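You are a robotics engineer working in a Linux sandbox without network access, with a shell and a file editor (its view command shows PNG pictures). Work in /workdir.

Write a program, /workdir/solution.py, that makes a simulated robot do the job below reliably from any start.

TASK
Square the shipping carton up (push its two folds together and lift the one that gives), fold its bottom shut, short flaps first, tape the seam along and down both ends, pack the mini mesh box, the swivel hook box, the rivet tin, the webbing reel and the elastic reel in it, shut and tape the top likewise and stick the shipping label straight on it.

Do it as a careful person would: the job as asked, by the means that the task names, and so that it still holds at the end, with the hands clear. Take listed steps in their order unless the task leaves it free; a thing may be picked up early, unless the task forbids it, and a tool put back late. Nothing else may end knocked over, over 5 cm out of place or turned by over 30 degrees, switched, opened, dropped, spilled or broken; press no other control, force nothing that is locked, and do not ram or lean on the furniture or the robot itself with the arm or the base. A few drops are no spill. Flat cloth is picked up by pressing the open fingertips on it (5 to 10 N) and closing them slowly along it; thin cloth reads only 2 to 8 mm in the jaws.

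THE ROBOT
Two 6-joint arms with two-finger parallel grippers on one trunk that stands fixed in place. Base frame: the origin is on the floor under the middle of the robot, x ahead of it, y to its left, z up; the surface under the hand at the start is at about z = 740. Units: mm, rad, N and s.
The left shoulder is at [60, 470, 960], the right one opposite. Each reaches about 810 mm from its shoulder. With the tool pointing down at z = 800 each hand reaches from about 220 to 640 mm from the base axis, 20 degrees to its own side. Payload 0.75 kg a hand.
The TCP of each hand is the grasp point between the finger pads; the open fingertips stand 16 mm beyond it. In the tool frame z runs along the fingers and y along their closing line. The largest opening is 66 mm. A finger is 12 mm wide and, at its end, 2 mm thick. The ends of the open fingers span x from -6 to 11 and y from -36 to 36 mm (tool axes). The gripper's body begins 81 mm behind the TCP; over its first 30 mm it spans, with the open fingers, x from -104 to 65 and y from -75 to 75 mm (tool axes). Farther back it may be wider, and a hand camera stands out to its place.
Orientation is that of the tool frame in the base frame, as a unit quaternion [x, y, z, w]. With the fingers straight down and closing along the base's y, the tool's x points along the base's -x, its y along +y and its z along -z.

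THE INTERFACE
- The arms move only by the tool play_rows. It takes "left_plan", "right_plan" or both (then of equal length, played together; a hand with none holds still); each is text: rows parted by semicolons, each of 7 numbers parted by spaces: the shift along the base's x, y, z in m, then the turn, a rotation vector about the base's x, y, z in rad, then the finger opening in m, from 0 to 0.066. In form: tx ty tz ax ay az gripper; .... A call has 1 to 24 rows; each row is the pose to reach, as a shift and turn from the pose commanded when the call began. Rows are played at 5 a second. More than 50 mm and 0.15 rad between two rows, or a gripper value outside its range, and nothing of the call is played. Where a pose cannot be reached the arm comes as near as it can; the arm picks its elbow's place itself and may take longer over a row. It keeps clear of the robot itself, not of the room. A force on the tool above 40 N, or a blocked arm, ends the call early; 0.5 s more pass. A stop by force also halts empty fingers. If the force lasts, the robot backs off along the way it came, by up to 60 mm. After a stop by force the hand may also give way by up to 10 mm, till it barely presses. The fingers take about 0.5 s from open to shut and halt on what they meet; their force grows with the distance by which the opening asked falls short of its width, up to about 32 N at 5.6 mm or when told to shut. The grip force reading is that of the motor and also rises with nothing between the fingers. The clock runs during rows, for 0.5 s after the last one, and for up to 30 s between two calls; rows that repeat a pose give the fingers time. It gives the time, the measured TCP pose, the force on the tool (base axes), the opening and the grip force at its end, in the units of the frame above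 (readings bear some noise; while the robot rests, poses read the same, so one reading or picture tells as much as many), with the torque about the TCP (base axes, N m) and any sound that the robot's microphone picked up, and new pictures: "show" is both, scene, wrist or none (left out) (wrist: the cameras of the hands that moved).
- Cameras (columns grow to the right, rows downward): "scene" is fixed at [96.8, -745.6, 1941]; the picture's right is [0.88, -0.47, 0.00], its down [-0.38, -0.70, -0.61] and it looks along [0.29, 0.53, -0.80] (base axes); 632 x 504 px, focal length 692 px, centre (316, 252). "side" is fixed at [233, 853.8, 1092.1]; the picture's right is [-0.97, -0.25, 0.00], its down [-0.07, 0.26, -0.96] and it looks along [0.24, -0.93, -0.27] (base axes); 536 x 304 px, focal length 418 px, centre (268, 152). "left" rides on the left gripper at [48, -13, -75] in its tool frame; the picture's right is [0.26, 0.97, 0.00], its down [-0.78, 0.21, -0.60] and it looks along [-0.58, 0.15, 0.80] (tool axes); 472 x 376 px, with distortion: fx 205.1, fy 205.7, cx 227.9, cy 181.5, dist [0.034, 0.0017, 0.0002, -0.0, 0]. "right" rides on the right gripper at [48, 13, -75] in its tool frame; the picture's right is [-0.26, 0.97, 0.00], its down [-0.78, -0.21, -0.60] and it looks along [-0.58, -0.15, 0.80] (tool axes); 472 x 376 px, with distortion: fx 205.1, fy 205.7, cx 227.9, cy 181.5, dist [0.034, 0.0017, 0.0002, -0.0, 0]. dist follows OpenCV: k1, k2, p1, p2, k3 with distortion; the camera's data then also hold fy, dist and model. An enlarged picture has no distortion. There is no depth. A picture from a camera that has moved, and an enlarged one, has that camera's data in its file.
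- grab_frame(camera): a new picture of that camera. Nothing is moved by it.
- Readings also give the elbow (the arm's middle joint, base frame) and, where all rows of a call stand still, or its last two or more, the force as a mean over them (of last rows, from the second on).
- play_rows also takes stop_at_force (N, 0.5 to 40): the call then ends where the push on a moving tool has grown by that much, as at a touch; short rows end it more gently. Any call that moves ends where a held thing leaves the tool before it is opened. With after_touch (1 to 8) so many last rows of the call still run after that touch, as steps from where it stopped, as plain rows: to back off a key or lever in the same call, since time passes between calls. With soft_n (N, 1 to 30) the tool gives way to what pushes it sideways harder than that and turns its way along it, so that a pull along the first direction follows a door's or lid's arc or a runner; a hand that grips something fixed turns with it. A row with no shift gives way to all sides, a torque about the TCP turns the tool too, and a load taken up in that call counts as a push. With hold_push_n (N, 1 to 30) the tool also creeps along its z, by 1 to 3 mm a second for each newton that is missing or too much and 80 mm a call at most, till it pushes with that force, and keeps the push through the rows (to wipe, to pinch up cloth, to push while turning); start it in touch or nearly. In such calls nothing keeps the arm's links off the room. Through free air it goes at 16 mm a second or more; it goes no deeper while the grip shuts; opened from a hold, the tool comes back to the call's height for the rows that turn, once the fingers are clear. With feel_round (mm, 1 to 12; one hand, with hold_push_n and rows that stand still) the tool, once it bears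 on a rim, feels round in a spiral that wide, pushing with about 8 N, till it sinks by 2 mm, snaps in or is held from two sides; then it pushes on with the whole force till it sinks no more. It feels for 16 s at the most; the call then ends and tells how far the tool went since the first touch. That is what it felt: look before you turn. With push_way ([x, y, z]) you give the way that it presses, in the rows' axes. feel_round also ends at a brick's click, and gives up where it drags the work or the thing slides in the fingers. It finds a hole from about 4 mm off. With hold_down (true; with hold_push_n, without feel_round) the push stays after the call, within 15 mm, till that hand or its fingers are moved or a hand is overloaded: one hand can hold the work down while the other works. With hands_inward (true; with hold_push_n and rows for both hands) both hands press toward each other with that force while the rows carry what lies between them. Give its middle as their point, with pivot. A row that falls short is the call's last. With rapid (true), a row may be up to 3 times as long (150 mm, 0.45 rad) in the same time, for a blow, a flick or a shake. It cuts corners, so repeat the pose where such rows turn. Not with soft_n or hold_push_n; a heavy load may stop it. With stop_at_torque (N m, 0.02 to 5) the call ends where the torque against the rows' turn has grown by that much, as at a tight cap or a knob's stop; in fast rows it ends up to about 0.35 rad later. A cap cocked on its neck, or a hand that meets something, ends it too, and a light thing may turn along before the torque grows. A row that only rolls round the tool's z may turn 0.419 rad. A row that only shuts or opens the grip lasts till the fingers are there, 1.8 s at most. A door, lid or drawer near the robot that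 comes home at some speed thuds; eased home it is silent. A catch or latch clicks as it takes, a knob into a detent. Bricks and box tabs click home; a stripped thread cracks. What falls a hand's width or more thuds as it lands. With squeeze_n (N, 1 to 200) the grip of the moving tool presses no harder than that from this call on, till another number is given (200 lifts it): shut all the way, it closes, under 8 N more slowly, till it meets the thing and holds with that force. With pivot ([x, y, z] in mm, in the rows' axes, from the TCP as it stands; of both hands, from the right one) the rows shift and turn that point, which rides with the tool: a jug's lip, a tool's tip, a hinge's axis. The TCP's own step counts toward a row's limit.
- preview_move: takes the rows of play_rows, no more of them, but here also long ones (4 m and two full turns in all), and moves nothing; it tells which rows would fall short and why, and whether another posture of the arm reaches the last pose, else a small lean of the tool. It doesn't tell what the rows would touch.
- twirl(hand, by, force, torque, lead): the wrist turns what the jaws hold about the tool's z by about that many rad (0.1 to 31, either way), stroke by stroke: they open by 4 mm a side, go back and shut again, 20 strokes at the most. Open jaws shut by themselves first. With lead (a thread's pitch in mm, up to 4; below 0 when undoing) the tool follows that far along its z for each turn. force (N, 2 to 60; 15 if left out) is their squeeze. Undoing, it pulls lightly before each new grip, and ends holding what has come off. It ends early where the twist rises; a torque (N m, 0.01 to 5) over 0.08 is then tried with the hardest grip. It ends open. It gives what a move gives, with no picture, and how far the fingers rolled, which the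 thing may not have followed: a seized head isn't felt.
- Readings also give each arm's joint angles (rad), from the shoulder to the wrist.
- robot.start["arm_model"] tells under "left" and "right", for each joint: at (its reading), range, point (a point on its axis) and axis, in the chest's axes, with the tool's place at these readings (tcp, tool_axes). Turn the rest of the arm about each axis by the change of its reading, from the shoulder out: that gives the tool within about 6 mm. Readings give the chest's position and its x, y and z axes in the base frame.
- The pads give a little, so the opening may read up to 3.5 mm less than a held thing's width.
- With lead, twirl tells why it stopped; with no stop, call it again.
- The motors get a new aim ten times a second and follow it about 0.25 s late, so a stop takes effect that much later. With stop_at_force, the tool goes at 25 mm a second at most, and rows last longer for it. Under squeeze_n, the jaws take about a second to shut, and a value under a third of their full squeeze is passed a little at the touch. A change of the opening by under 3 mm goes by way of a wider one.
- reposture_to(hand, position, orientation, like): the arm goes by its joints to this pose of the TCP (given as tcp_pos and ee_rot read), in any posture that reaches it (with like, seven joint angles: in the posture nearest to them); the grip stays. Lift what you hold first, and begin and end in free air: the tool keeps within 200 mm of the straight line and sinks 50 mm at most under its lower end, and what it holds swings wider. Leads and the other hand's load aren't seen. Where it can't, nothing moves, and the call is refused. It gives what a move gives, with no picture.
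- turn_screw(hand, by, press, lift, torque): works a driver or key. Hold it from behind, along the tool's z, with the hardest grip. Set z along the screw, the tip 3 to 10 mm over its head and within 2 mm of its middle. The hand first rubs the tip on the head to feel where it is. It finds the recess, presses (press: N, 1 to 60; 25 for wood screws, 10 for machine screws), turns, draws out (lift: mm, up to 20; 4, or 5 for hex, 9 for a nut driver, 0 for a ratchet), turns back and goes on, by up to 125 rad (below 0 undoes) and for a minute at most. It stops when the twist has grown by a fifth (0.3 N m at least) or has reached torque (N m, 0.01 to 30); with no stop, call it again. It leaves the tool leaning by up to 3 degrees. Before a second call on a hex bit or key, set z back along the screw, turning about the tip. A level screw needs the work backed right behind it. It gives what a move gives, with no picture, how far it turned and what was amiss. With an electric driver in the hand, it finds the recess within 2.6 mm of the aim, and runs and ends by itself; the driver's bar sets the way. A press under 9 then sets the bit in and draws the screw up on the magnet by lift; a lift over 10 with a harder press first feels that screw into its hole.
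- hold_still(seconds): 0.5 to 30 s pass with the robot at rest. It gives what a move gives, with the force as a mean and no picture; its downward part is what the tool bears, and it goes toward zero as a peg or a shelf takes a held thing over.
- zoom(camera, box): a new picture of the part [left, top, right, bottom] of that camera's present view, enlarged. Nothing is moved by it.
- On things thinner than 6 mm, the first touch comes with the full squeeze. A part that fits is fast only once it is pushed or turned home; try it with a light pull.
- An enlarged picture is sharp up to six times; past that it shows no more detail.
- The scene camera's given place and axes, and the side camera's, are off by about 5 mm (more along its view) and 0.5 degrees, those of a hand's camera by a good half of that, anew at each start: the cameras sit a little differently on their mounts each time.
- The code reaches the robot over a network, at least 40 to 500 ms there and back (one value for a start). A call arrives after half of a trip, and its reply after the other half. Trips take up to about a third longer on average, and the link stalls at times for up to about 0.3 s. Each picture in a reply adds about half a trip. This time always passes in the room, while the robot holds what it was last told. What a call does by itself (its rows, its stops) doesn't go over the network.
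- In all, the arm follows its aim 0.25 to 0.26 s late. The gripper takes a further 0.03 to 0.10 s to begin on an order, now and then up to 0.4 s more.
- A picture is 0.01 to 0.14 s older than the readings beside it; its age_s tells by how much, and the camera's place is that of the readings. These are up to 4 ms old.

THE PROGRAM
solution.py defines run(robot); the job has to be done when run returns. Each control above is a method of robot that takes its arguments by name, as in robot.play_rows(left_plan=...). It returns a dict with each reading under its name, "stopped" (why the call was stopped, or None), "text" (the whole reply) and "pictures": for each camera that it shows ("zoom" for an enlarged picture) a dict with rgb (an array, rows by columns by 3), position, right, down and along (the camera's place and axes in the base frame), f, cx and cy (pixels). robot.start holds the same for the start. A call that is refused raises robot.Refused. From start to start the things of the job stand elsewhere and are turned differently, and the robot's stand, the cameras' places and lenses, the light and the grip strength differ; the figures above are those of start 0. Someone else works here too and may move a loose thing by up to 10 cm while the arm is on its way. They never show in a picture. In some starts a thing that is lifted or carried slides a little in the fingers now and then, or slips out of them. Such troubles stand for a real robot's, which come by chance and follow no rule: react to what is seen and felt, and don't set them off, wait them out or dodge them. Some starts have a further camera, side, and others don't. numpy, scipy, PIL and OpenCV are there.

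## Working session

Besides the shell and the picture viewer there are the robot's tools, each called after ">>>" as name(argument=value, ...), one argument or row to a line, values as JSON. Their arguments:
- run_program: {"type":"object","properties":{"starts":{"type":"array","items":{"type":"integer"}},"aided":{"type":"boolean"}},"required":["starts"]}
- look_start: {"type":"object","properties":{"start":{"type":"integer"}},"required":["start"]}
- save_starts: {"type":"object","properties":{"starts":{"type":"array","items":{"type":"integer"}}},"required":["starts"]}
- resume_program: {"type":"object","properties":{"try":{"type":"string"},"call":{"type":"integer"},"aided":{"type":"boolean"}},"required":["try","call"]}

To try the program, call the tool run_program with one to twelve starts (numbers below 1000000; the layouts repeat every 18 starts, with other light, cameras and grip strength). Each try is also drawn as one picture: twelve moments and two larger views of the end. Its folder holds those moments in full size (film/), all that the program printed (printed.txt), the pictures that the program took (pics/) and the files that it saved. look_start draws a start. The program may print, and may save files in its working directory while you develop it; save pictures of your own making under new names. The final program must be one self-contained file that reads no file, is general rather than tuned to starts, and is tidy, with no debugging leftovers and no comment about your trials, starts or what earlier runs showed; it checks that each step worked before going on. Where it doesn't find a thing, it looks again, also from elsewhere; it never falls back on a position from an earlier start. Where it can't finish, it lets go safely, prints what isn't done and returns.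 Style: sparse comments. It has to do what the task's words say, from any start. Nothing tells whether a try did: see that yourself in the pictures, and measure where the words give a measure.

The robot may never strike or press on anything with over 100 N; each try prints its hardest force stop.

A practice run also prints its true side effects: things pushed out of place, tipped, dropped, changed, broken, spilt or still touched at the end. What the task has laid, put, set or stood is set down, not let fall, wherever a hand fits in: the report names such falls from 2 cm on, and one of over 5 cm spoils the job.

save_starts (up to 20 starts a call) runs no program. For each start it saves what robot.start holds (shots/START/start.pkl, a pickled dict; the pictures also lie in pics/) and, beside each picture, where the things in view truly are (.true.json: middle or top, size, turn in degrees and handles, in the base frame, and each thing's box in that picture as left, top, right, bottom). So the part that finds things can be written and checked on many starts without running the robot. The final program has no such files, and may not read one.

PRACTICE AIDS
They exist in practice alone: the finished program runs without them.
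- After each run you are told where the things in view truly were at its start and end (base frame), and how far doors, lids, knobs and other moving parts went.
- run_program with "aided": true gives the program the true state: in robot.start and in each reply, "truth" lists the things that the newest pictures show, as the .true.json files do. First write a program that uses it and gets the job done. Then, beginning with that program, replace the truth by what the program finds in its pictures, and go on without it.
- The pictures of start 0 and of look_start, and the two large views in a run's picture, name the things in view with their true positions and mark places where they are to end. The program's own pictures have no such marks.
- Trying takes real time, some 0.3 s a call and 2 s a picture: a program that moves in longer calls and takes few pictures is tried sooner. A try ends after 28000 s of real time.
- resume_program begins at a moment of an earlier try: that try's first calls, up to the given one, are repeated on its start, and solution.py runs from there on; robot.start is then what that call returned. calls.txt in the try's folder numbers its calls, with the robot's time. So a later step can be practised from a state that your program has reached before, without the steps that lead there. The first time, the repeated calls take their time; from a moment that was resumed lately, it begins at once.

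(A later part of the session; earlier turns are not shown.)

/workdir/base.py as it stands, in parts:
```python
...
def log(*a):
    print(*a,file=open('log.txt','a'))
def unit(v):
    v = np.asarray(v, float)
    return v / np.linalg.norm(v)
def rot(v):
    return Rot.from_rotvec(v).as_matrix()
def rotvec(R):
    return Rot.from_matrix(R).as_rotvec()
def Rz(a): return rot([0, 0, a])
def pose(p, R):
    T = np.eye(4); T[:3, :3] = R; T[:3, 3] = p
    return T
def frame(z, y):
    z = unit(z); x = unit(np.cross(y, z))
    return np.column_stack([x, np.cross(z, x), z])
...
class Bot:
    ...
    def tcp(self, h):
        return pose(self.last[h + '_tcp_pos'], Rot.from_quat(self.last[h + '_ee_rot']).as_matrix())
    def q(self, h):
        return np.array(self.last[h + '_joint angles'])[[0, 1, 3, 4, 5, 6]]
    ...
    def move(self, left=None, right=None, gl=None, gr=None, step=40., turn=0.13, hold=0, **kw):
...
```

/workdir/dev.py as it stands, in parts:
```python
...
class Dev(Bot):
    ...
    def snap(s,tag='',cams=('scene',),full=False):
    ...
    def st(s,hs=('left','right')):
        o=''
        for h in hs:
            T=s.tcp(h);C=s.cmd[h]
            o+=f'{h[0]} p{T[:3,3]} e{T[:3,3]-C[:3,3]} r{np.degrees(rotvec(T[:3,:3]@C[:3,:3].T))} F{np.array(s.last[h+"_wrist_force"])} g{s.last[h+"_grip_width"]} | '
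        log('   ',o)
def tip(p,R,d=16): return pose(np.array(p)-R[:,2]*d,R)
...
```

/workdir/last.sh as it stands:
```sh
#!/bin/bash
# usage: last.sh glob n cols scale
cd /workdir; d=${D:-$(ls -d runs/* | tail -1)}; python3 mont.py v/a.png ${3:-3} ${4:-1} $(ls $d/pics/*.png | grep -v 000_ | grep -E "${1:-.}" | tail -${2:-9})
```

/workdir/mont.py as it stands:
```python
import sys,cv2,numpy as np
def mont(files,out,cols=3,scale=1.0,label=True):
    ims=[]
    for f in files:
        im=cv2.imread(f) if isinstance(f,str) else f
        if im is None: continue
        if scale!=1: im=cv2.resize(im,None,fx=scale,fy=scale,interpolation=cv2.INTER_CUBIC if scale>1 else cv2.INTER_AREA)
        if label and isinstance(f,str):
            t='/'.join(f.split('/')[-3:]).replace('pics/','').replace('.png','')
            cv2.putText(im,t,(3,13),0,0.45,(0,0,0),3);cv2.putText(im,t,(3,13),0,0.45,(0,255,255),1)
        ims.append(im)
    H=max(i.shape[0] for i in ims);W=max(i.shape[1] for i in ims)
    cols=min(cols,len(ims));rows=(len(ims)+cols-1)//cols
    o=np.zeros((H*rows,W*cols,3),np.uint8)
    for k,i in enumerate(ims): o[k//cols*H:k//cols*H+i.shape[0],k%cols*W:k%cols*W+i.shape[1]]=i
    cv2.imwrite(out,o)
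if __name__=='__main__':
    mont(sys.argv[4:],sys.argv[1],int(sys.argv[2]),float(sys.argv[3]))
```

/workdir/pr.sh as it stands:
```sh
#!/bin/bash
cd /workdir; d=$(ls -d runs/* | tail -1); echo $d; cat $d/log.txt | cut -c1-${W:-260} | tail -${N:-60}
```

View /workdir/v/a.png

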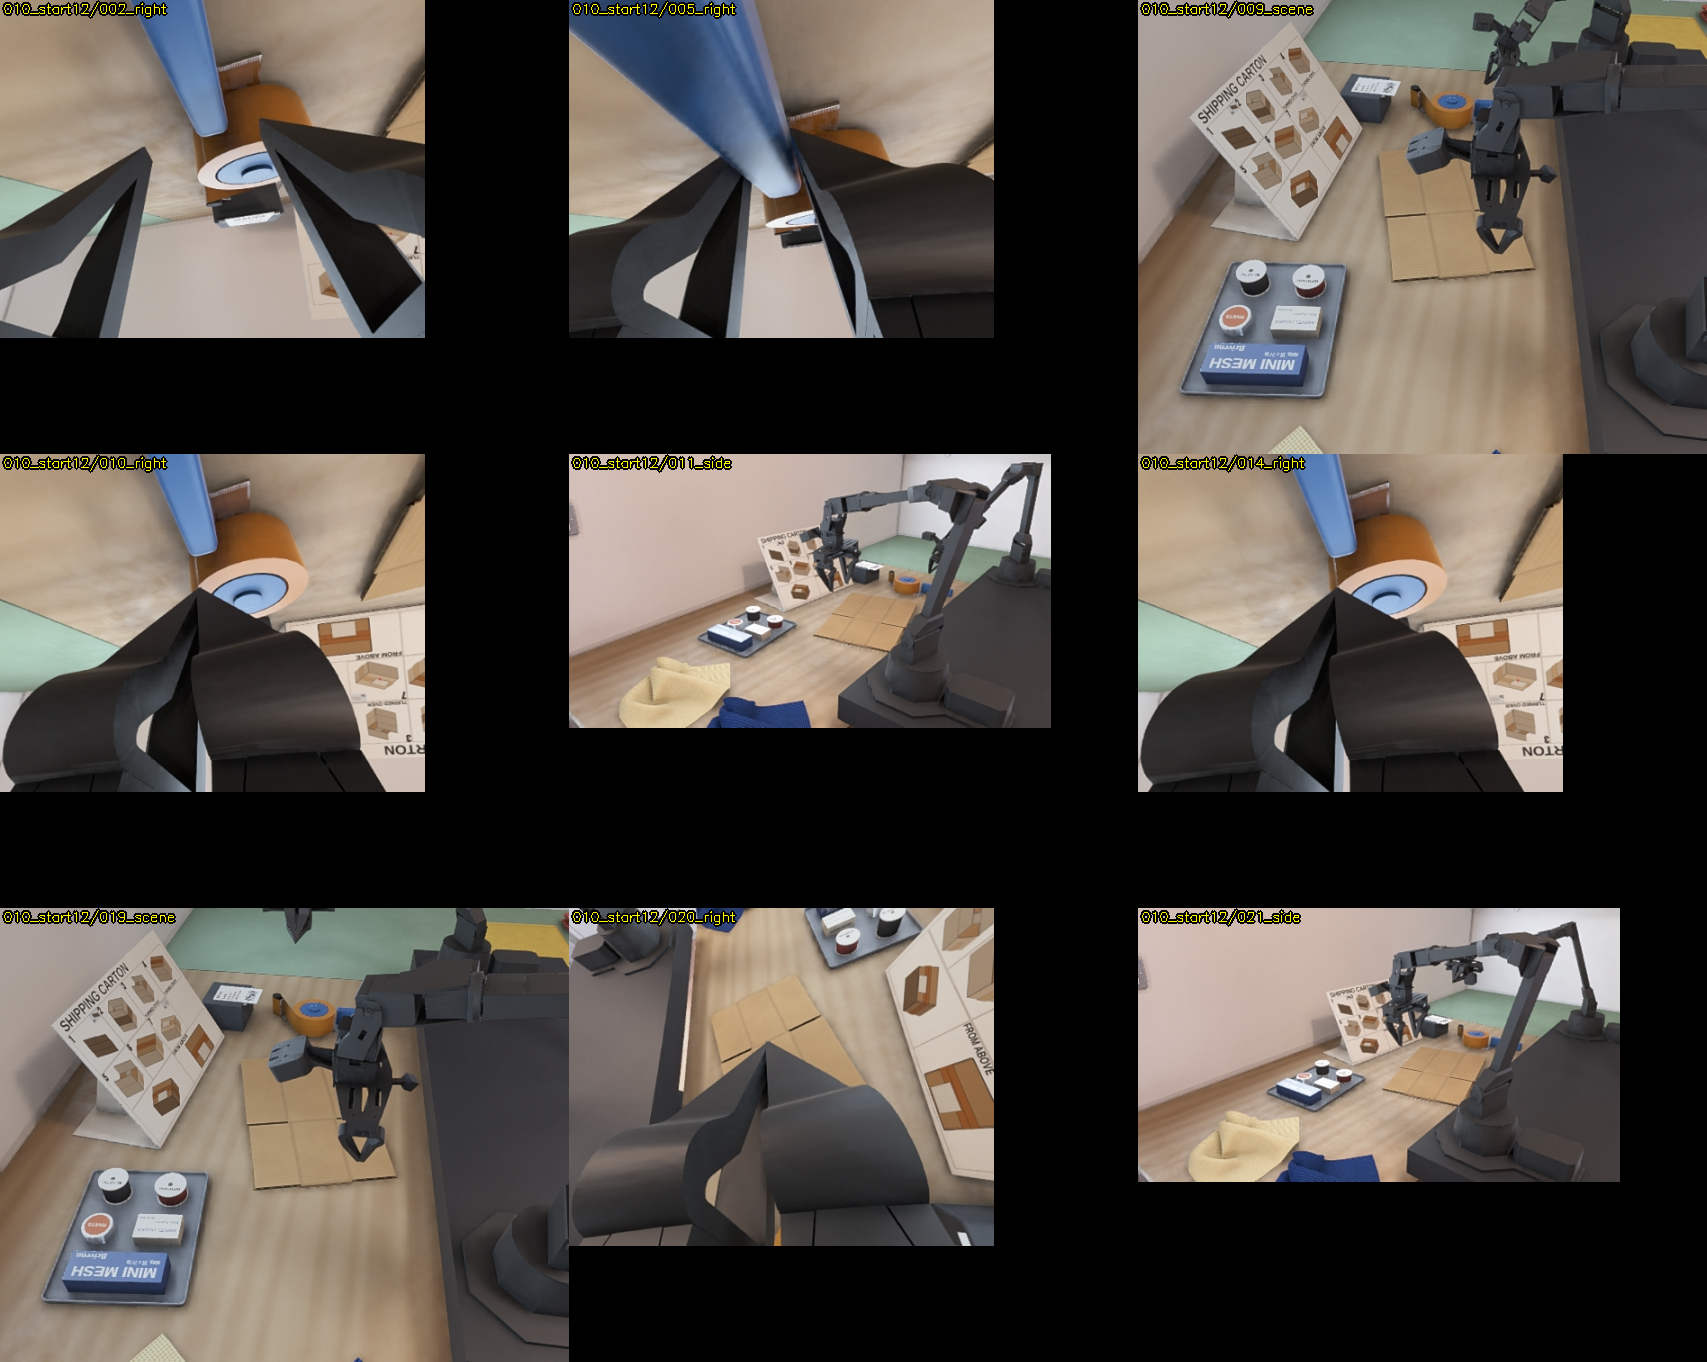

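```bash
cd /workdir; cat >> base.py <<'E'

def _settle(self, left=None, right=None, tol=1.5, n=3, gain=0.9, cap=22, **kw):
    tg = {h: T for h, T in (('left', left), ('right', right)) if T is not None}
    for _ in range(n):
        nxt = {}
        for h, T in tg.items():
            M, C = self.tcp(h), self.cmd[h]
            dp, dr = T[:3, 3] - M[:3, 3], rotvec(T[:3, :3] @ M[:3, :3].T)
            if np.linalg.norm(dp) > tol or np.linalg.norm(dr) > 0.02:
                off = C[:3, 3] + gain * dp - T[:3, 3]
                off *= min(1, cap / max(np.linalg.norm(off), 1e-6))
                nxt[h] = pose(T[:3, 3] + off, rot(gain * dr) @ C[:3, :3])
        if not nxt: break
        if not self.move(**nxt, step=10): break
Bot.settle = _settle
def up(T, z): return pose(T[:3, 3] + [0, 0, z], T[:3, :3])
E
cat > solution.py <<'E'
import sys
sys.path.insert(0,'/workdir')
from dev import *
def run(robot):
    b=Dev(robot);b.watch=['blue tape gun']
    b.move(left=pose([200,700,1000],b.cmd['left'][:3,:3]))
    for al,x,z in((0,-188,-8),(25,-192,-8)):
        g=b.T['blue tape gun'];a=np.radians(g['yaw'])
        G=pose(g['centre'],Rz(a))@pose([141.5,-50.5,0],np.eye(3))
        al=np.radians(al)
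        H=pose([x,33.5,z],frame([np.sin(al),0,-np.cos(al)],[0,1,0]))
        b.move(right=up(G@H,100),gr=50)
        b.move(right=up(G@H,0),step=15);b.st(['right'])
        b.settle(right=G@H);b.st(['right'])
        b.move(gr=0,hold=3,show='wrist');b.st(['right']);log(b.last['right_grasp_force'])
        C=b.cmd['right']
        for z in(25,35,45,60):
            ok=b.move(right=up(C,z),step=5);b.st(['right']);log(b.last['right_moment'])
            b.snap('lift',('right',));log(b.now.get('blue tape gun',{}).get('handles'))
            if not ok: break
        robot.zoom(camera='scene',box=[200,40,360,160])
        b.move(right=up(C,10),step=5);b.move(gr=50,hold=2);b.move(right=up(C,100));b.snap('rel',('right',))
E
```

```text
(no output)
```

>>> run_program(
  starts=[12],
  aided=true,
)

```text
start 12: the program ran to its end; ended at 37 s after 37 calls; force stops 0; side effects: none; picture: runs/011_start12/film.png
truly, at the start (base frame, mm): shipping carton middle [395.0, 143.0, 742.0], turned -76.0 degrees; mini mesh box middle [673.0, 500.0, 762.0], turned 6.0 degrees; shipping carton inside top [352.0, 132.0, 828.0], turned -76.0 degrees; swivel hook box middle [637.0, 411.0, 757.0], turned 6.0 degrees; rivet tin middle [739.0, 421.0, 756.0], turned 6.0 degrees; webbing reel middle [641.0, 324.0, 759.0], turned 6.0 degrees; elastic reel middle [740.0, 334.0, 765.0], turned 6.0 degrees; shipping label middle [640.0, -303.0, 815.0], turned -93.0 degrees; shipping carton back bottom flap middle [346.0, -45.0, 752.0], turned to 0.0 degrees (shut 90.0, open 0.0); shipping carton back wall middle [437.0, -22.0, 752.0], turned to 178.0 degrees (shut 90.0, open 0.0); shipping carton front bottom flap middle [304.0, 120.0, 742.0], turned to 0.0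 degrees (shut 90.0, open 0.0); shipping carton back top flap middle [528.0, 1.0, 752.0], turned to 0.0 degrees (shut 90.0, open 0.0); shipping carton left bottom flap middle [299.0, 155.0, 749.0], turned to 0.0 degrees (shut 90.0, open 0.0); shipping carton left wall middle [386.0, 177.0, 749.0], turned to 2.0 degrees (shut 90.0, open 0.0); shipping carton front top flap middle [486.0, 166.0, 742.0], turned to 0.0 degrees (shut 90.0, open 0.0); blue tape gun middle [410.0, -294.0, 769.0], turned 0.0 degrees
truly, at the end (base frame, mm): shipping carton middle [395.0, 143.0, 742.0], turned -76.0 degrees; mini mesh box middle [673.0, 500.0, 762.0], turned 6.0 degrees; shipping carton inside top [352.0, 132.0, 828.0], turned -76.0 degrees; swivel hook box middle [637.0, 411.0, 757.0], turned 6.0 degrees; rivet tin middle [739.0, 421.0, 756.0], turned 6.0 degrees; webbing reel middle [641.0, 324.0, 759.0], turned 6.0 degrees; elastic reel middle [740.0, 334.0, 765.0], turned 6.0 degrees; shipping label middle [640.0, -303.0, 815.0], turned -93.0 degrees; blue tape gun middle [417.0, -300.0, 769.0], turned -3.0 degrees; navy mesh sample middle [309.0, 755.0, 757.0]; shipping carton back bottom flap middle [346.0, -45.0, 752.0], turned to 0.0 degrees (shut 90.0, open 0.0); shipping carton right wall middle [445.0, -56.0, 745.0], turned to 2.0 degrees (shut 90.0, open 0.0); label feeder middle [666.0, -304.0, 777.0], turned -93.0 degrees; shipping carton back wall middle [437.0, -22.0, 752.0], turned to 178.0 degrees (shut 90.0, open 0.0); shipping carton right top flap middle [532.0, -34.0, 745.0], turned to -0.0 degrees (shut 90.0, open 0.0); shipping carton back top flap middle [528.0, 1.0, 752.0], turned to 0.0 degrees (shut 90.0, open 0.0)
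truly, parts that move: shipping carton back bottom flap turns from 90 (shut) to 0 (open) degrees: 0 at the start, 0 to 0 on the way, 0 at the end; shipping carton back wall turns from 90 (shut) to 0 (open) degrees: 178 at the start, 178 to 178 on the way, 178 at the end; shipping carton front bottom flap turns from 90 (shut) to 0 (open) degrees: 0 at the start, 0 to 0 on the way, 0 at the end; shipping carton back top flap turns from 90 (shut) to 0 (open) degrees: 0 at the start, 0 to 0 on the way, 0 at the end; shipping carton left bottom flap turns from 90 (shut) to 0 (open) degrees: 0 at the start, 0 to 0 on the way, 0 at the end; shipping carton left wall turns from 90 (shut) to 0 (open) degrees: 2 at the start, 2 to 2 on the way, 2 at the end; shipping carton front top flap turns from 90 (shut) to 0 (open) degrees: 0 at the start, 0 to 0 on the way, 0 at the end; shipping carton right bottom flap turns from 90 (shut) to 0 (open) degrees: -0 at the start, -0 to -0 on the way, -0 at the end
```

```bash
cd /workdir; ./pr.sh | sed 's/[A-Z][A-Z]*=[-0-9]* //g';./last.sh . 14 5 0.6
```

```text
runs/011_start12
    r p[ 363.3 -311.7  770.1] e[-0.2 -0.7  9.1] r[ 0.9 -0.3 -0.1] F[0.4 1.  2.3] g50.1 | 
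    r p[ 362.3 -311.6  760.4] e[-4.2 -3.3  7.7] r[ 0.8  0.  -0.3] F[-4.2 -2.9  1.8] g50.1 | 
    r p[ 362.7 -311.2  760.5] e[-3.8 -2.9  7.8] r[ 0.6 -0.1 -0.1] F[-5.  -1.6  2.2] g21.5 | 
32.8
    r p[ 357.7 -313.2  774.2] e[-8.8 -4.9 -3.5] r[-0.1  1.6  0.1] F[ 1.8  0.6 -9.4] g21.5 | 
[-0.07, 0.06, 0.04]
[lift] t=11.2 blue tape gun[ 407 -299  778]y0.0t4 
[[314.0, -317.0, 786.0]]
    r p[ 356.9 -313.5  784.2] e[-9.6 -5.2 -3.5] r[-0.2  1.7  0.1] F[-0.6  0.4 -8.3] g21.5 | 
[-0.01, 0.05, 0.06]
[lift] t=12.2 blue tape gun[ 407 -299  785]y0.0t8 
[[314.0, -317.0, 798.0]]
    r p[ 356.7 -313.7  793.2] e[-9.8 -5.4 -4.5] r[-0.2  1.8  0.1] F[ 0.2  0.9 -9.2] g21.5 | 
[-0.09, 0.06, 0.06]
[lift] t=13.3 blue tape gun[ 407 -300  792]y0.0t11 
[[315.0, -316.0, 809.0]]
    r p[ 356.9 -313.7  809.2] e[-9.6 -5.4 -3.5] r[-0.2  1.8  0.1] F[-0.7  0.  -8.6] g21.5 | 
[-0.07, 0.04, 0.07]
[lift] t=14.5 blue tape gun[ 407 -300  802]y-1.0t16 
[[317.0, -316.0, 828.0]]
[rel] t=19.7 blue tape gun[ 416 -292  769]y-3.0t0 
    r p[ 365.6 -306.7  772.5] e[ 0.9 -0.4 11.5] r[ 0.9 -0.7  0.1] F[0.4 0.1 1.6] g49.7 | 
    r p[ 363.8 -306.2  760.3] e[-3.6 -2.4  8.2] r[0.7 0.1 0.4] F[-2.7 -3.2  2.9] g49.7 | 
    r p[ 364.4 -305.3  760.8] e[-3.  -1.5  8.7] r[ 0.5 -0.2  0.3] F[-3.9 -2.3  4.6] g21.8 | 
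32.9
    r p[ 362.2 -306.3  776.8] e[-5.2 -2.5 -0.3] r[-0.   0.8  0.9] F[ 4.   3.3 -9.6] g21.8 | 
[0.01, 0.23, 0.13]
[lift] t=28.0 blue tape gun[ 414 -295  780]y-3.0t6 
[[320.0, -307.0, 789.0]]
    r p[ 362.  -306.5  785.8] e[-5.4 -2.7 -1.3] r[-0.1  0.8  0.8] F[ 4.1  2.9 -8.6] g21.7 | 
[0.03, 0.19, 0.11]
[lift] t=29.1 blue tape gun[ 414 -296  787]y-3.0t8 
[[321.0, -308.0, 801.0]]
    r p[ 361.  -307.5  795.4] e[-6.4 -3.7 -1.7] r[-0.2  1.   0.7] F[ 2.8  1.6 -8.5] g21.7 | 
[0.07, 0.2, 0.12]
[lift] t=30.1 blue tape gun[ 413 -297  794]y-3.0t11 
[[321.0, -309.0, 813.0]]
    r p[ 359.2 -309.2  808.7] e[-8.2 -5.4 -3.4] r[-0.4  1.3  0.6] F[ 1.6  0.3 -9.5] g21.7 | 
[0.05, 0.24, 0.1]
[lift] t=31.3 blue tape gun[ 411 -299  806]y-4.0t12 
[[319.0, -310.0, 827.0]]
[rel] t=36.5 blue tape gun[ 417 -300  769]y-3.0t0 
```

View /workdir/v/a.png

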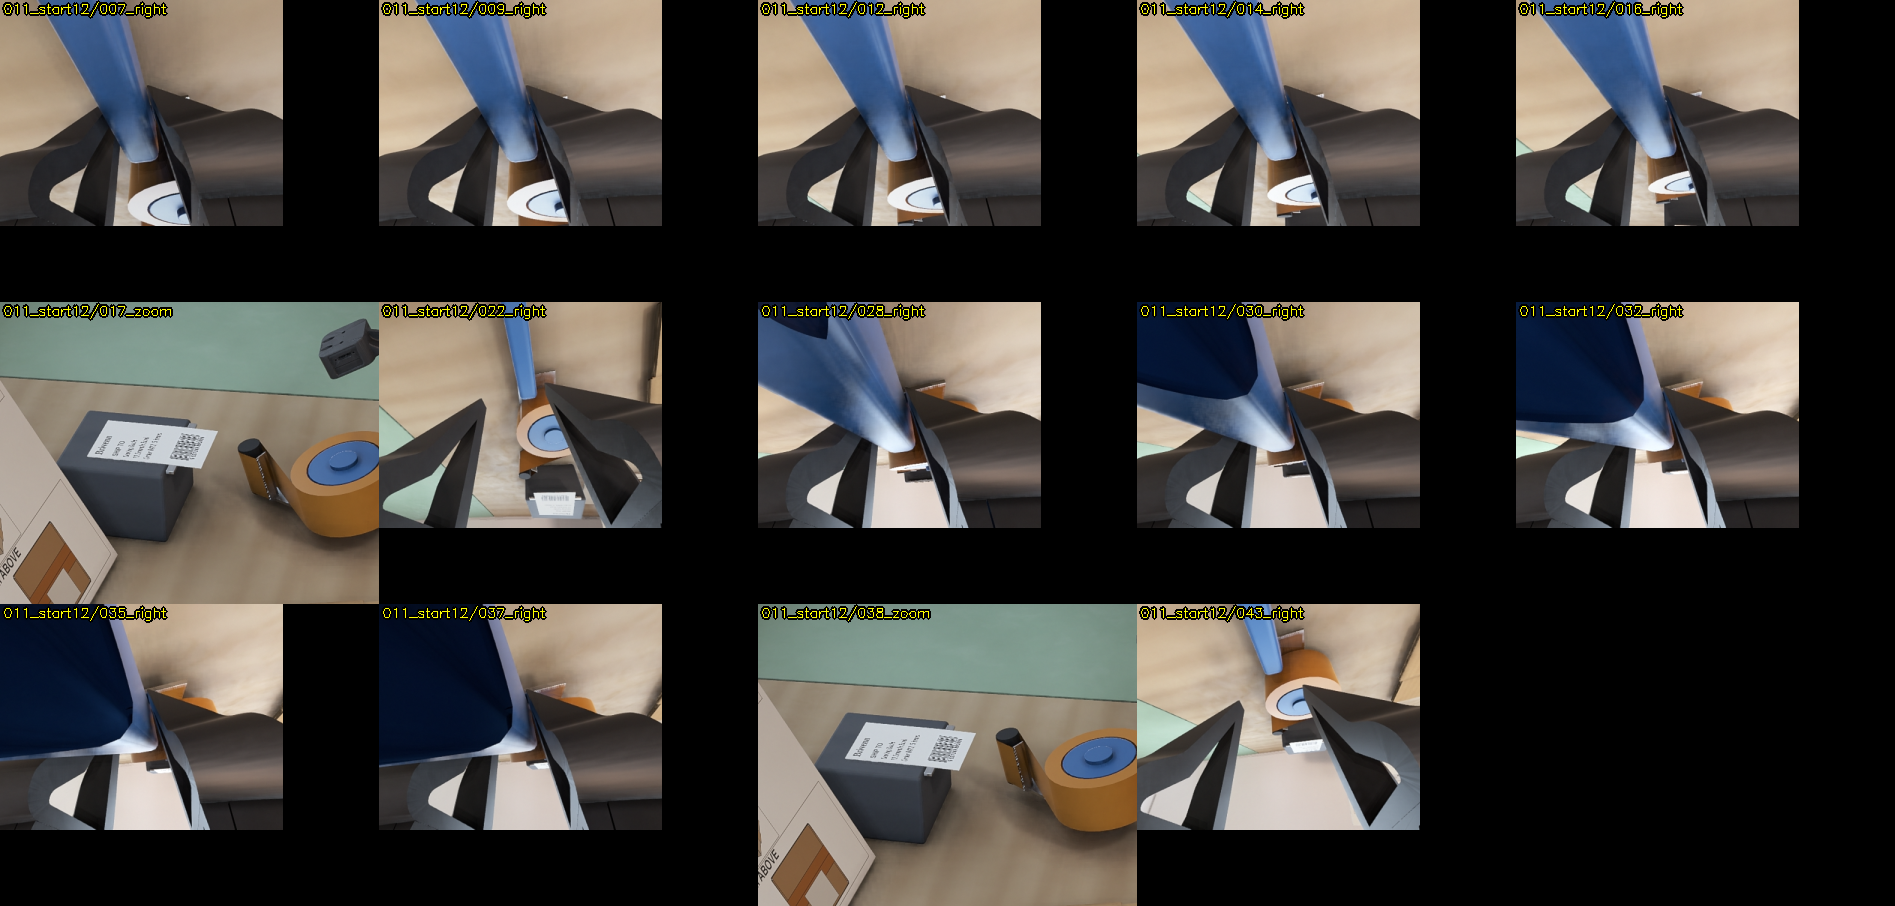

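```bash
cd /workdir
cat > solution.py <<'E'
import sys
sys.path.insert(0,'/workdir')
from dev import *
def run(robot):
    b=Dev(robot);b.watch=['blue tape gun']
    D=frame([0,0,-1],[0,1,0])
    b.move(left=pose([300,400,1000],D))
    al,x,z=32,-192,-8
    g=b.T['blue tape gun'];a=np.radians(g['yaw'])
    G=pose(g['centre'],Rz(a))@pose([141.5,-50.5,0],np.eye(3))
    Hf=lambda al:pose([x,33.5,z],frame([np.sin(np.radians(al)),0,-np.cos(np.radians(al))],[0,1,0]))
    H=Hf(al)
    b.move(right=up(G@H,100),gr=50)
    b.move(right=up(G@H,0),step=15)
    b.settle(right=G@H);b.st(['right'])
    b.move(gr=0,hold=3,show='wrist')
    H=Hf(36);b.S['H']=H
    def rep(t,cams=('right',)):
        b.snap(t,cams);b.st(['right']);g=b.T['blue tape gun'];Gm=b.tcp('right')@np.linalg.inv(H)
        log('   handle',g['handles'],'expected centre',(Gm@[-141.5,50.5,0,1])[:3],'handle',(Gm@[-234.5,33.5,0,1])[:3],b.q('right').round(2).tolist(),b.last['right_moment'])
    b.move(right=up(G@H,150),step=10);rep('lift')
    W=pose([420,-30,860],np.column_stack([[0,0,-1],[1,0,0],[0,-1,0]]))
    b.move(right=up(G@H,250),step=20)
    b.move(right=W@H,step=20,turn=.08);rep('vert',('scene','right','side'))
    b.move(right=pose(W[:3,3],rot([0,-0.95,0])@W[:3,:3])@H,step=20,turn=.08);rep('lean',('scene','right'))
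    b.move(right=W@H,step=20,turn=.08);rep('vert',('scene','right'))
    b.mark('vert')
E
```

```text
(no output)
```

>>> run_program(
  starts=[2],
  aided=true,
)

```text
start 2: the program crashed; ended at 2 s after 1 calls; force stops 0; side effects: none; picture: runs/012_start2/film.png
truly, at the start (base frame, mm): shipping carton middle [436.0, 31.0, 742.0], turned -89.0 degrees; mini mesh box middle [652.0, 328.0, 762.0], turned -90.0 degrees; shipping carton inside top [392.0, 30.0, 828.0], turned -89.0 degrees; swivel hook box middle [567.0, 372.0, 757.0], turned -90.0 degrees; rivet tin middle [567.0, 270.0, 756.0], turned -90.0 degrees; webbing reel middle [480.0, 377.0, 759.0], turned -90.0 degrees; elastic reel middle [480.0, 277.0, 765.0], turned -90.0 degrees; shipping label middle [646.0, -401.0, 815.0], turned -83.0 degrees; shipping carton back bottom flap middle [345.0, -141.0, 752.0], turned to 0.0 degrees (shut 90.0, open 0.0); shipping carton right bottom flap middle [350.0, -176.0, 745.0], turned to -0.0 degrees (shut 90.0, open 0.0); shipping carton back wall middle [439.0, -139.0, 752.0], turned to 178.0 degrees (shut 90.0, open 0.0); shipping carton front bottom flap middle [342.0, 29.0, 742.0], turned to 0.0 degrees (shut 90.0, open 0.0); shipping carton right wall middle [440.0, -174.0, 745.0], turned to 2.0 degrees (shut 90.0, open 0.0); shipping carton left bottom flap middle [346.0, 65.0, 749.0], turned to 0.0 degrees (shut 90.0, open 0.0); shipping carton left wall middle [436.0, 66.0, 749.0], turned to 2.0 degrees (shut 90.0, open 0.0); shipping carton back top flap middle [533.0, -137.0, 752.0], turned to 0.0 degrees (shut 90.0, open 0.0)
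truly, at the end (base frame, mm): shipping carton middle [436.0, 31.0, 742.0], turned -89.0 degrees; mini mesh box middle [652.0, 328.0, 762.0], turned -90.0 degrees; shipping carton inside top [392.0, 30.0, 828.0], turned -89.0 degrees; swivel hook box middle [567.0, 372.0, 757.0], turned -90.0 degrees; rivet tin middle [567.0, 270.0, 756.0], turned -90.0 degrees; webbing reel middle [480.0, 377.0, 759.0], turned -90.0 degrees; elastic reel middle [480.0, 277.0, 765.0], turned -90.0 degrees; shipping label middle [646.0, -401.0, 815.0], turned -83.0 degrees; shipping carton back bottom flap middle [345.0, -141.0, 752.0], turned to 0.0 degrees (shut 90.0, open 0.0); shipping carton right bottom flap middle [350.0, -176.0, 745.0], turned to -0.0 degrees (shut 90.0, open 0.0); shipping carton back wall middle [439.0, -139.0, 752.0], turned to 178.0 degrees (shut 90.0, open 0.0); shipping carton front bottom flap middle [342.0, 29.0, 742.0], turned to 0.0 degrees (shut 90.0, open 0.0); shipping carton right wall middle [440.0, -174.0, 745.0], turned to 2.0 degrees (shut 90.0, open 0.0); shipping carton left bottom flap middle [346.0, 65.0, 749.0], turned to 0.0 degrees (shut 90.0, open 0.0); shipping carton left wall middle [436.0, 66.0, 749.0], turned to 2.0 degrees (shut 90.0, open 0.0); shipping carton back top flap middle [533.0, -137.0, 752.0], turned to 0.0 degrees (shut 90.0, open 0.0)
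truly, parts that move: shipping carton back bottom flap turns from 90 (shut) to 0 (open) degrees: 0 at the start, 0 to 0 on the way, 0 at the end; shipping carton right bottom flap turns from 90 (shut) to 0 (open) degrees: -0 at the start, -0 to -0 on the way, -0 at the end; shipping carton back wall turns from 90 (shut) to 0 (open) degrees: 178 at the start, 178 to 178 on the way, 178 at the end; shipping carton front bottom flap turns from 90 (shut) to 0 (open) degrees: 0 at the start, 0 to 0 on the way, 0 at the end; shipping carton right wall turns from 90 (shut) to 0 (open) degrees: 2 at the start, 2 to 2 on the way, 2 at the end; shipping carton left bottom flap turns from 90 (shut) to 0 (open) degrees: 0 at the start, 0 to 0 on the way, 0 at the end; shipping carton left wall turns from 90 (shut) to 0 (open) degrees: 2 at the start, 2 to 2 on the way, 2 at the end; shipping carton back top flap turns from 90 (shut) to 0 (open) degrees: 0 at the start, 0 to 0 on the way, 0 at the end
Traceback (most recent call last):
  File "solution.py", line 9, in run
    g=b.T['blue tape gun'];a=np.radians(g['yaw'])
      ~~~^^^^^^^^^^^^^^^^^
KeyError: 'blue tape gun'
```

```bash
cd /workdir; ./pr.sh | sed 's/[A-Z][A-Z]*=[-0-9]* //g';./last.sh . 8 4 0.7
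```

```text
runs/012_start2cat: runs/012_start2/log.txt: No such file or directory
Traceback (most recent call last):
  File "/workdir/mont.py", line 18, in <module>
    mont(sys.argv[4:],sys.argv[1],int(sys.argv[2]),float(sys.argv[3]))
    ~~~~^^^^^^^^^^^^^^^^^^^^^^^^^^^^^^^^^^^^^^^^^^^^^^^^^^^^^^^^^^^^^^
  File "/workdir/mont.py", line 12, in mont
    H=max(i.shape[0] for i in ims);W=max(i.shape[1] for i in ims)
ValueError: max() iterable argument is empty
```

View /workdir/v/a.png

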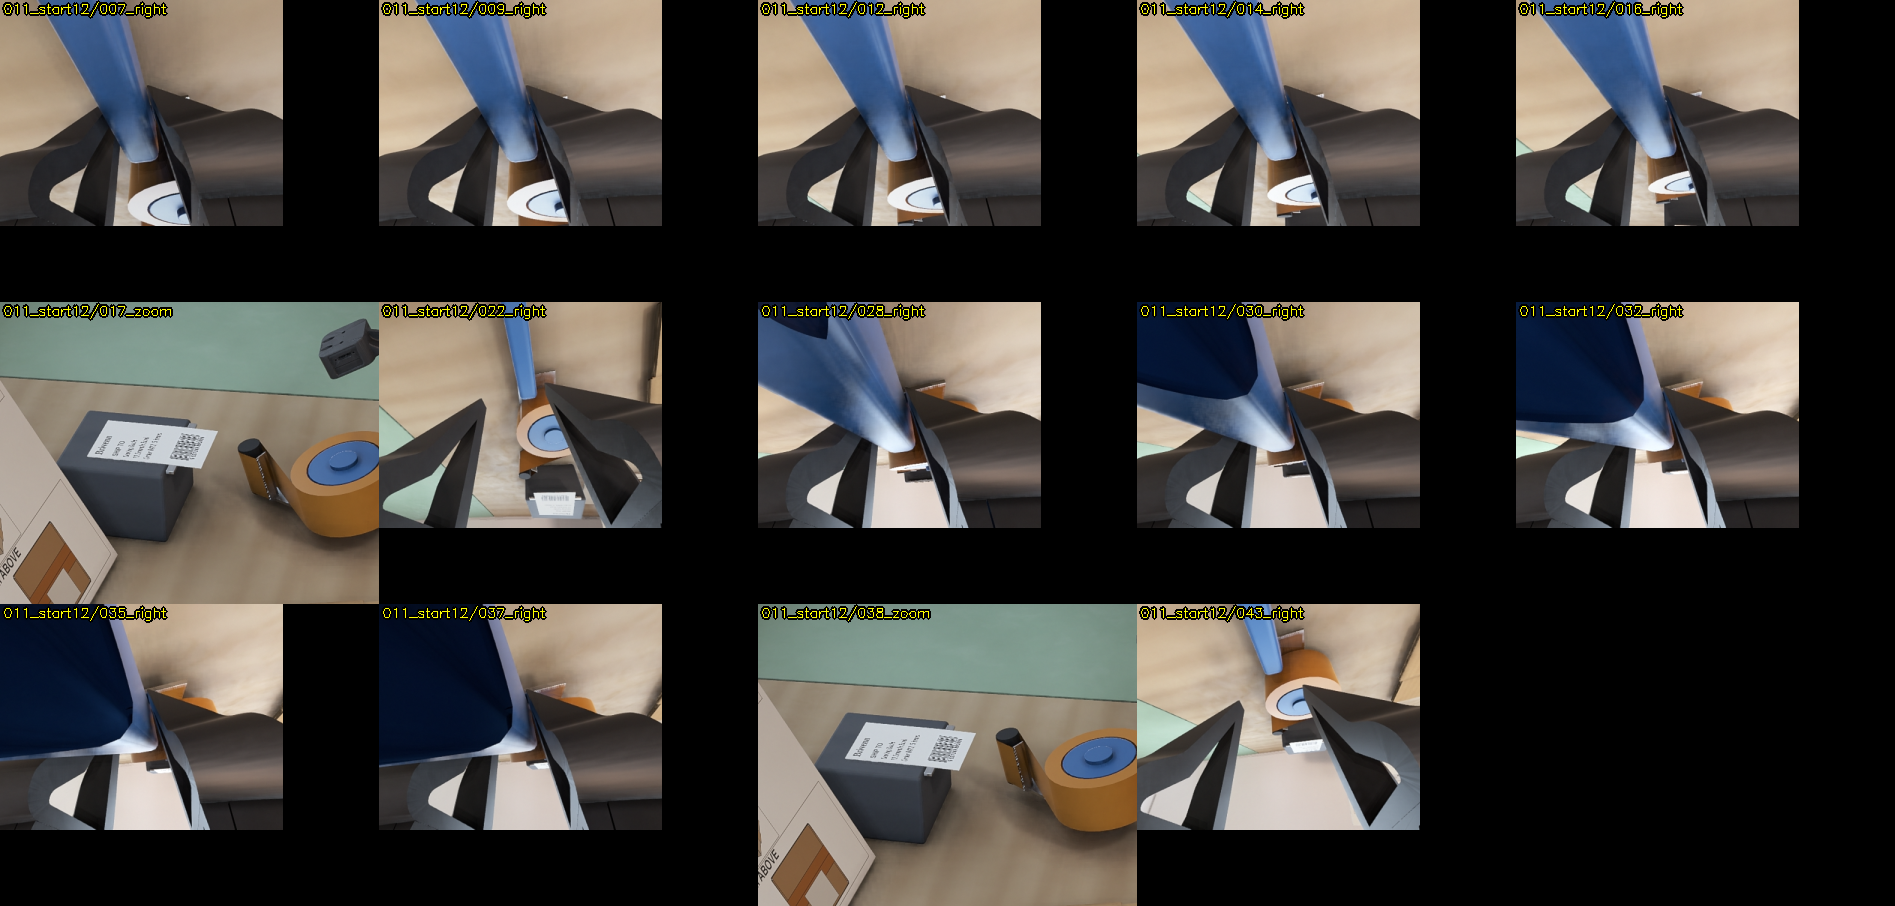

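```bash
cd /workdir; sed -i "s/b.move(left=pose(\[300,400,1000\],D))/b.move(left=pose([300,400,1000],D),right=pose([350,-350,980],D));b.snap('',['right'])/" solution.py
```

```text
(no output)
```

>>> run_program(
  starts=[9],
  aided=true,
)

```text
start 9: the program ran to its end; ended at 36 s after 23 calls; force stops 1, the hardest at 40 N; side effects: tape gun is still touched; picture: runs/013_start9/film.png
truly, at the start (base frame, mm): shipping carton middle [473.0, 58.0, 742.0], turned -86.0 degrees; mini mesh box middle [523.0, 319.0, 762.0], turned -92.0 degrees; shipping carton inside top [428.0, 55.0, 828.0], turned -86.0 degrees; swivel hook box middle [440.0, 368.0, 757.0], turned -92.0 degrees; rivet tin middle [436.0, 266.0, 756.0], turned -92.0 degrees; webbing reel middle [354.0, 376.0, 759.0], turned -92.0 degrees; elastic reel middle [349.0, 276.0, 765.0], turned -92.0 degrees; shipping label middle [671.0, -377.0, 815.0], turned -62.0 degrees; shipping carton back bottom flap middle [391.0, -118.0, 752.0], turned to 0.0 degrees (shut 90.0, open 0.0); shipping carton front bottom flap middle [379.0, 52.0, 742.0], turned to 0.0 degrees (shut 90.0, open 0.0); shipping carton back wall middle [484.0, -111.0, 752.0], turned to 178.0 degrees (shut 90.0, open 0.0); shipping carton left bottom flap middle [380.0, 87.0, 749.0], turned to 0.0 degrees (shut 90.0, open 0.0); picking tray middle [433.0, 323.0, 746.0], turned -92.0 degrees; shipping carton left wall middle [470.0, 93.0, 749.0], turned to 2.0 degrees (shut 90.0, open 0.0); shipping carton back top flap middle [578.0, -105.0, 752.0], turned to 0.0 degrees (shut 90.0, open 0.0); blue tape gun middle [434.0, -308.0, 769.0], turned 16.0 degrees
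truly, at the end (base frame, mm): shipping carton middle [473.0, 58.0, 742.0], turned -86.0 degrees; mini mesh box middle [523.0, 319.0, 762.0], turned -92.0 degrees; shipping carton inside top [428.0, 55.0, 828.0], turned -86.0 degrees; swivel hook box middle [440.0, 368.0, 757.0], turned -92.0 degrees; rivet tin middle [436.0, 266.0, 756.0], turned -92.0 degrees; webbing reel middle [354.0, 376.0, 759.0], turned -92.0 degrees; elastic reel middle [349.0, 276.0, 765.0], turned -92.0 degrees; shipping label middle [671.0, -377.0, 815.0], turned -62.0 degrees; blue tape gun middle [489.0, 1.0, 983.0], turned 110.0 degrees; picking tray middle [433.0, 323.0, 746.0], turned -92.0 degrees; shipping carton back wall middle [484.0, -111.0, 752.0], turned to 178.0 degrees (shut 90.0, open 0.0); shipping carton back top flap middle [578.0, -105.0, 752.0], turned to 0.0 degrees (shut 90.0, open 0.0); shipping carton left wall middle [470.0, 93.0, 749.0], turned to 2.0 degrees (shut 90.0, open 0.0); shipping carton back bottom flap middle [391.0, -118.0, 752.0], turned to 0.0 degrees (shut 90.0, open 0.0); shipping carton front top flap middle [566.0, 65.0, 742.0], turned to 0.0 degrees (shut 90.0, open 0.0); shipping carton front bottom flap middle [379.0, 52.0, 742.0], turned to 0.0 degrees (shut 90.0, open 0.0)
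truly, parts that move: shipping carton back bottom flap turns from 90 (shut) to 0 (open) degrees: 0 at the start, 0 to 0 on the way, 0 at the end; shipping carton front bottom flap turns from 90 (shut) to 0 (open) degrees: 0 at the start, 0 to 0 on the way, 0 at the end; shipping carton back wall turns from 90 (shut) to 0 (open) degrees: 178 at the start, 178 to 178 on the way, 178 at the end; shipping carton left bottom flap turns from 90 (shut) to 0 (open) degrees: 0 at the start, 0 to 0 on the way, 0 at the end; shipping carton left wall turns from 90 (shut) to 0 (open) degrees: 2 at the start, 2 to 2 on the way, 2 at the end; shipping carton back top flap turns from 90 (shut) to 0 (open) degrees: 0 at the start, 0 to 0 on the way, 0 at the end; shipping carton right bottom flap turns from 90 (shut) to 0 (open) degrees: -0 at the start, -0 to -0 on the way, -0 at the end; shipping carton right wall turns from 90 (shut) to 0 (open) degrees: 2 at the start, 2 to 2 on the way, 2 at the end
```

```bash
cd /workdir; ./pr.sh | sed 's/[A-Z][A-Z]*=[-0-9]* //g';./last.sh . 8 4 0.7
```

```text
runs/013_start9
[] t=2.1 blue tape gun[ 434 -308  769]y16.0t0 
    r p[ 387.4 -339.9  760.9] e[-9.8 -4.2  7. ] r[ 1.2  1.3 -0.4] F[-23.2  -8.1  29.6] g50.5 | 
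STOP stopped in row 1 (right hand): the force on the tool passed its limit at 40 N (the readings are from after the stop); the commanded pose is now the me
[lift] t=15.3 blue tape gun[ 441 -312  872]y14.0t27 
    r p[ 384.2 -340.3  898.1] e[ -5.9  -2.  -12.9] r[-1.1  2.2  0.6] F[  1.7   0.2 -10.2] g21.6 | 
   handle [[364.0, -348.0, 914.0]] expected centre [ 428.  -309.5  903.8] handle [ 343.8 -352.2  907.9] [0.43, -0.14, 2.44, -0.31, 0.27, 0.42] [-0.1, 0.23, 0.03]
[vert] t=24.9 blue tape gun[473  -1 975]y95.0t114 
    r p[ 454.   -22.2 1037. ] e[  0.5  -0.2 -15. ] r[-2.9  0.7  0.1] F[-7.4 -6.4 -4.6] g21.6 | 
   handle [[459.0, -39.0, 1062.0]] expected centre [470.4 -32.7 986.8] handle [ 454.5  -28.1 1079.8] [0.64, 0.49, 1.2, 0.84, 1.02, 1.92] [-0.28, 0.09, 0.14]
[lean] t=29.7 blue tape gun[369 -10 941]y30.0t105 
    r p[308.7 -20.8 984.4] e[ 25.4   1.2 -14.5] r[-3.5  7.8  0. ] F[11.1  4.  -6. ] g21.6 | 
   handle [[298.0, -43.0, 994.0]] expected centre [357.1 -29.9 962.6] handle [ 277.8  -27.1 1014. ] [1.06, 0.11, 2.09, 3.04, 0.16, -0.86] [-0.63, -0.29, 0.55]
[vert] t=34.1 blue tape gun[488   1 983]y110.0t114 
    r p[ 478.5  -21.4 1043.8] e[25.   0.6 -8.2] r[-1.9  7.5  0.2] F[-9.1 -6.7 -6. ] g21.6 | 
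   handle [[486.0, -38.0, 1070.0]] expected centre [488.8 -31.  991.8] handle [ 484.1  -28.  1086.2] [0.59, 0.62, 0.96, 0.86, 1.18, 2.04] [-0.03, -0.02, -0.1]
MARK vert t 36.3 call 24
```

View /workdir/v/a.png

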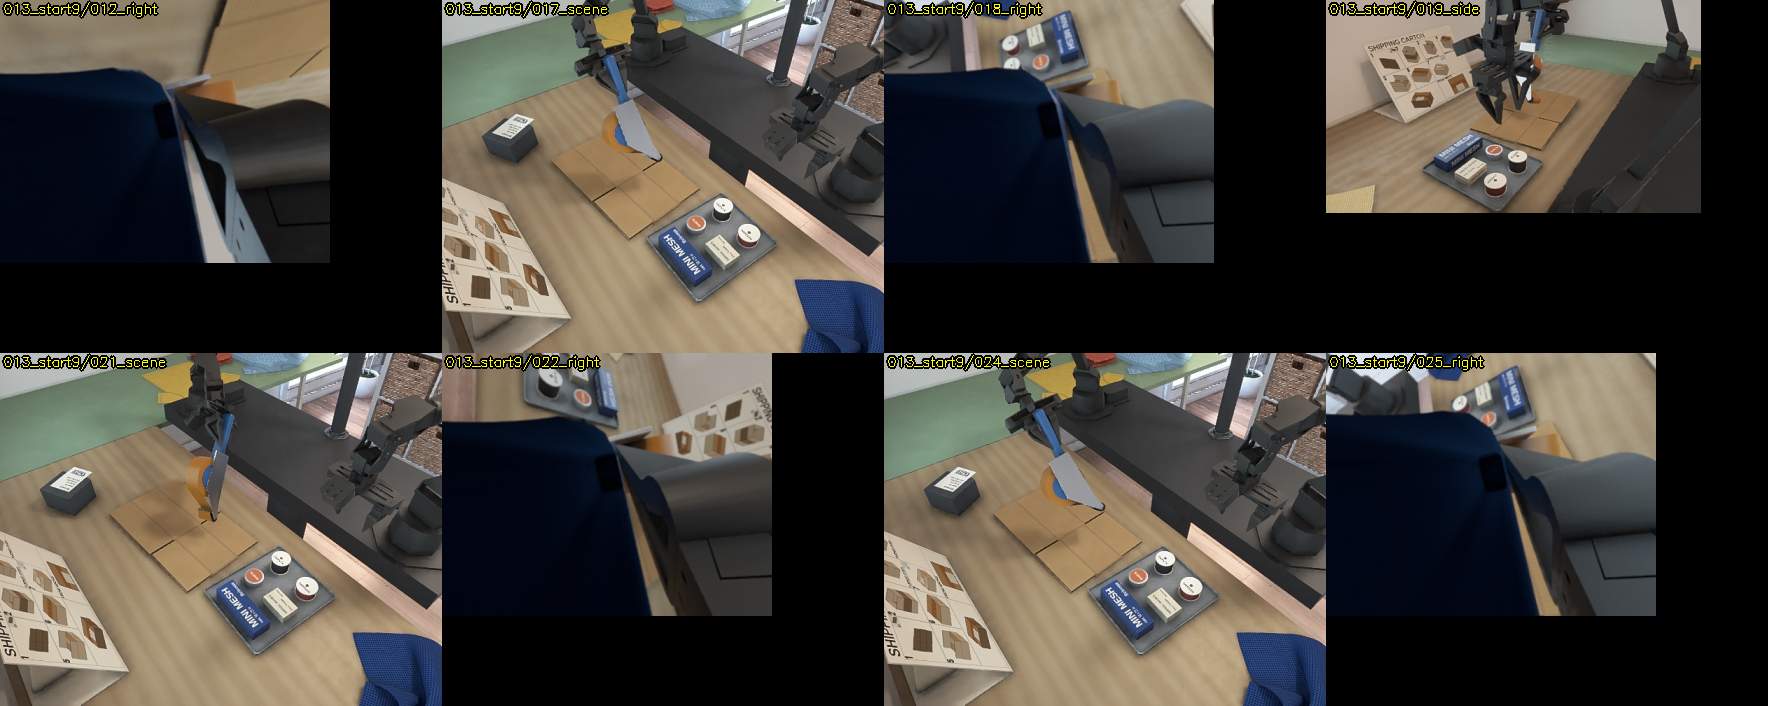

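```bash
cd /workdir
cat >> dev.py <<'E'
from scipy.optimize import least_squares
def gun_truth(g,R0):
    d=unit(np.array(g['centre'])-g['handles'][0]);e=unit([93,17,0])
    f=lambda r:np.r_[(rot(r)@R0)@e-d,np.arccos((rot(r)@R0)[2,2])-np.radians(g['tilt']),0.05*r]
    R=rot(least_squares(f,np.zeros(3)).x)@R0
    return pose(np.array(g['centre'])+R@[141.5,-50.5,0],R)
def zoom(b,h,p,r):
    c=b.r.grab_frame(camera=h) if h in('left','right') else None
    c=c['pictures'][h] if c else b.S.setdefault(h,None) or b.r.grab_frame(camera=h)['pictures'][h]
    if h not in('left','right'): b.S[h]=c
    d=np.array(p)-c['position'];u=c['cx']+c['f']*(d@c['right'])/(d@c['along']);v=c['cy']+c['f']*(d@c['down'])/(d@c['along'])
    k=c['f']*r/(d@c['along']);H,W=c['rgb'].shape[:2]
    try: r=b.r.zoom(camera=h,box=[int(x) for x in np.clip([u-k*1.25,v-k,u+k*1.25,v+k],0,[W,H,W,H])]);b.up(r);return r['pictures']['zoom']
    except b.r.Refused as e: log('zoom refused',e)
E
cat > solution.py <<'E'
import sys
sys.path.insert(0,'/workdir')
from dev import *
def run(robot):
    b=Dev(robot);b.watch=['blue tape gun','carton']
    H=b.S['H']
    def gun():
        b.snap('',['scene']);G=gun_truth(b.T['blue tape gun'],(b.tcp('right')@np.linalg.inv(H))[:3,:3]);Hn=np.linalg.inv(G)@b.tcp('right')
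        log('   roller',G[:3,3],'gx',G[:3,0].round(2).tolist(),'gz',G[:3,2].round(2).tolist(),'H',Hn[:3,3],Hn[:3,2].round(2).tolist(),'other',[n for n in b.now if 'tape' in n and 'gun' not in n]);b.st(['right'])
        return Hn
    H=gun()
    W=lambda x,z,lean=0:pose([x,-90,z],rot([0,-np.radians(lean),0])@np.column_stack([[0,0,-1],[1,0,0],[0,-1,0]]))
    b.move(right=W(540,810)@H,step=20,turn=.06)
    L=lambda z:tip([450,110,z],frame([0.3,-0.5,-1],[1,0.5,0]))
    b.move(left=L(900),gl=50);b.move(left=L(770));b.move(left=L(735),step=8);b.st(['left'])
    H=gun();b.settle(right=W(540,790)@H,cap=40);H=gun()
    C=b.cmd['right'];sh=lambda x,z:pose(C[:3,3]+[x,0,z],C[:3,:3])
    b.move(right=sh(0,-36),step=5);gun();zoom(b,'scene',[520,-90,770],90);log(b.last['text'][-200:])
    b.mark('down')
    for x in(-30,-70,-120):
        b.move(right=sh(x,-36),step=5);gun();zoom(b,'scene',[500,-90,770],90)
    b.mark('drawn')
    b.move(right=sh(-140,20),step=5);gun();zoom(b,'scene',[480,-90,780],90);robot.grab_frame(camera='left')
    b.mark('lifted')
E
```

```text
(no output)
```

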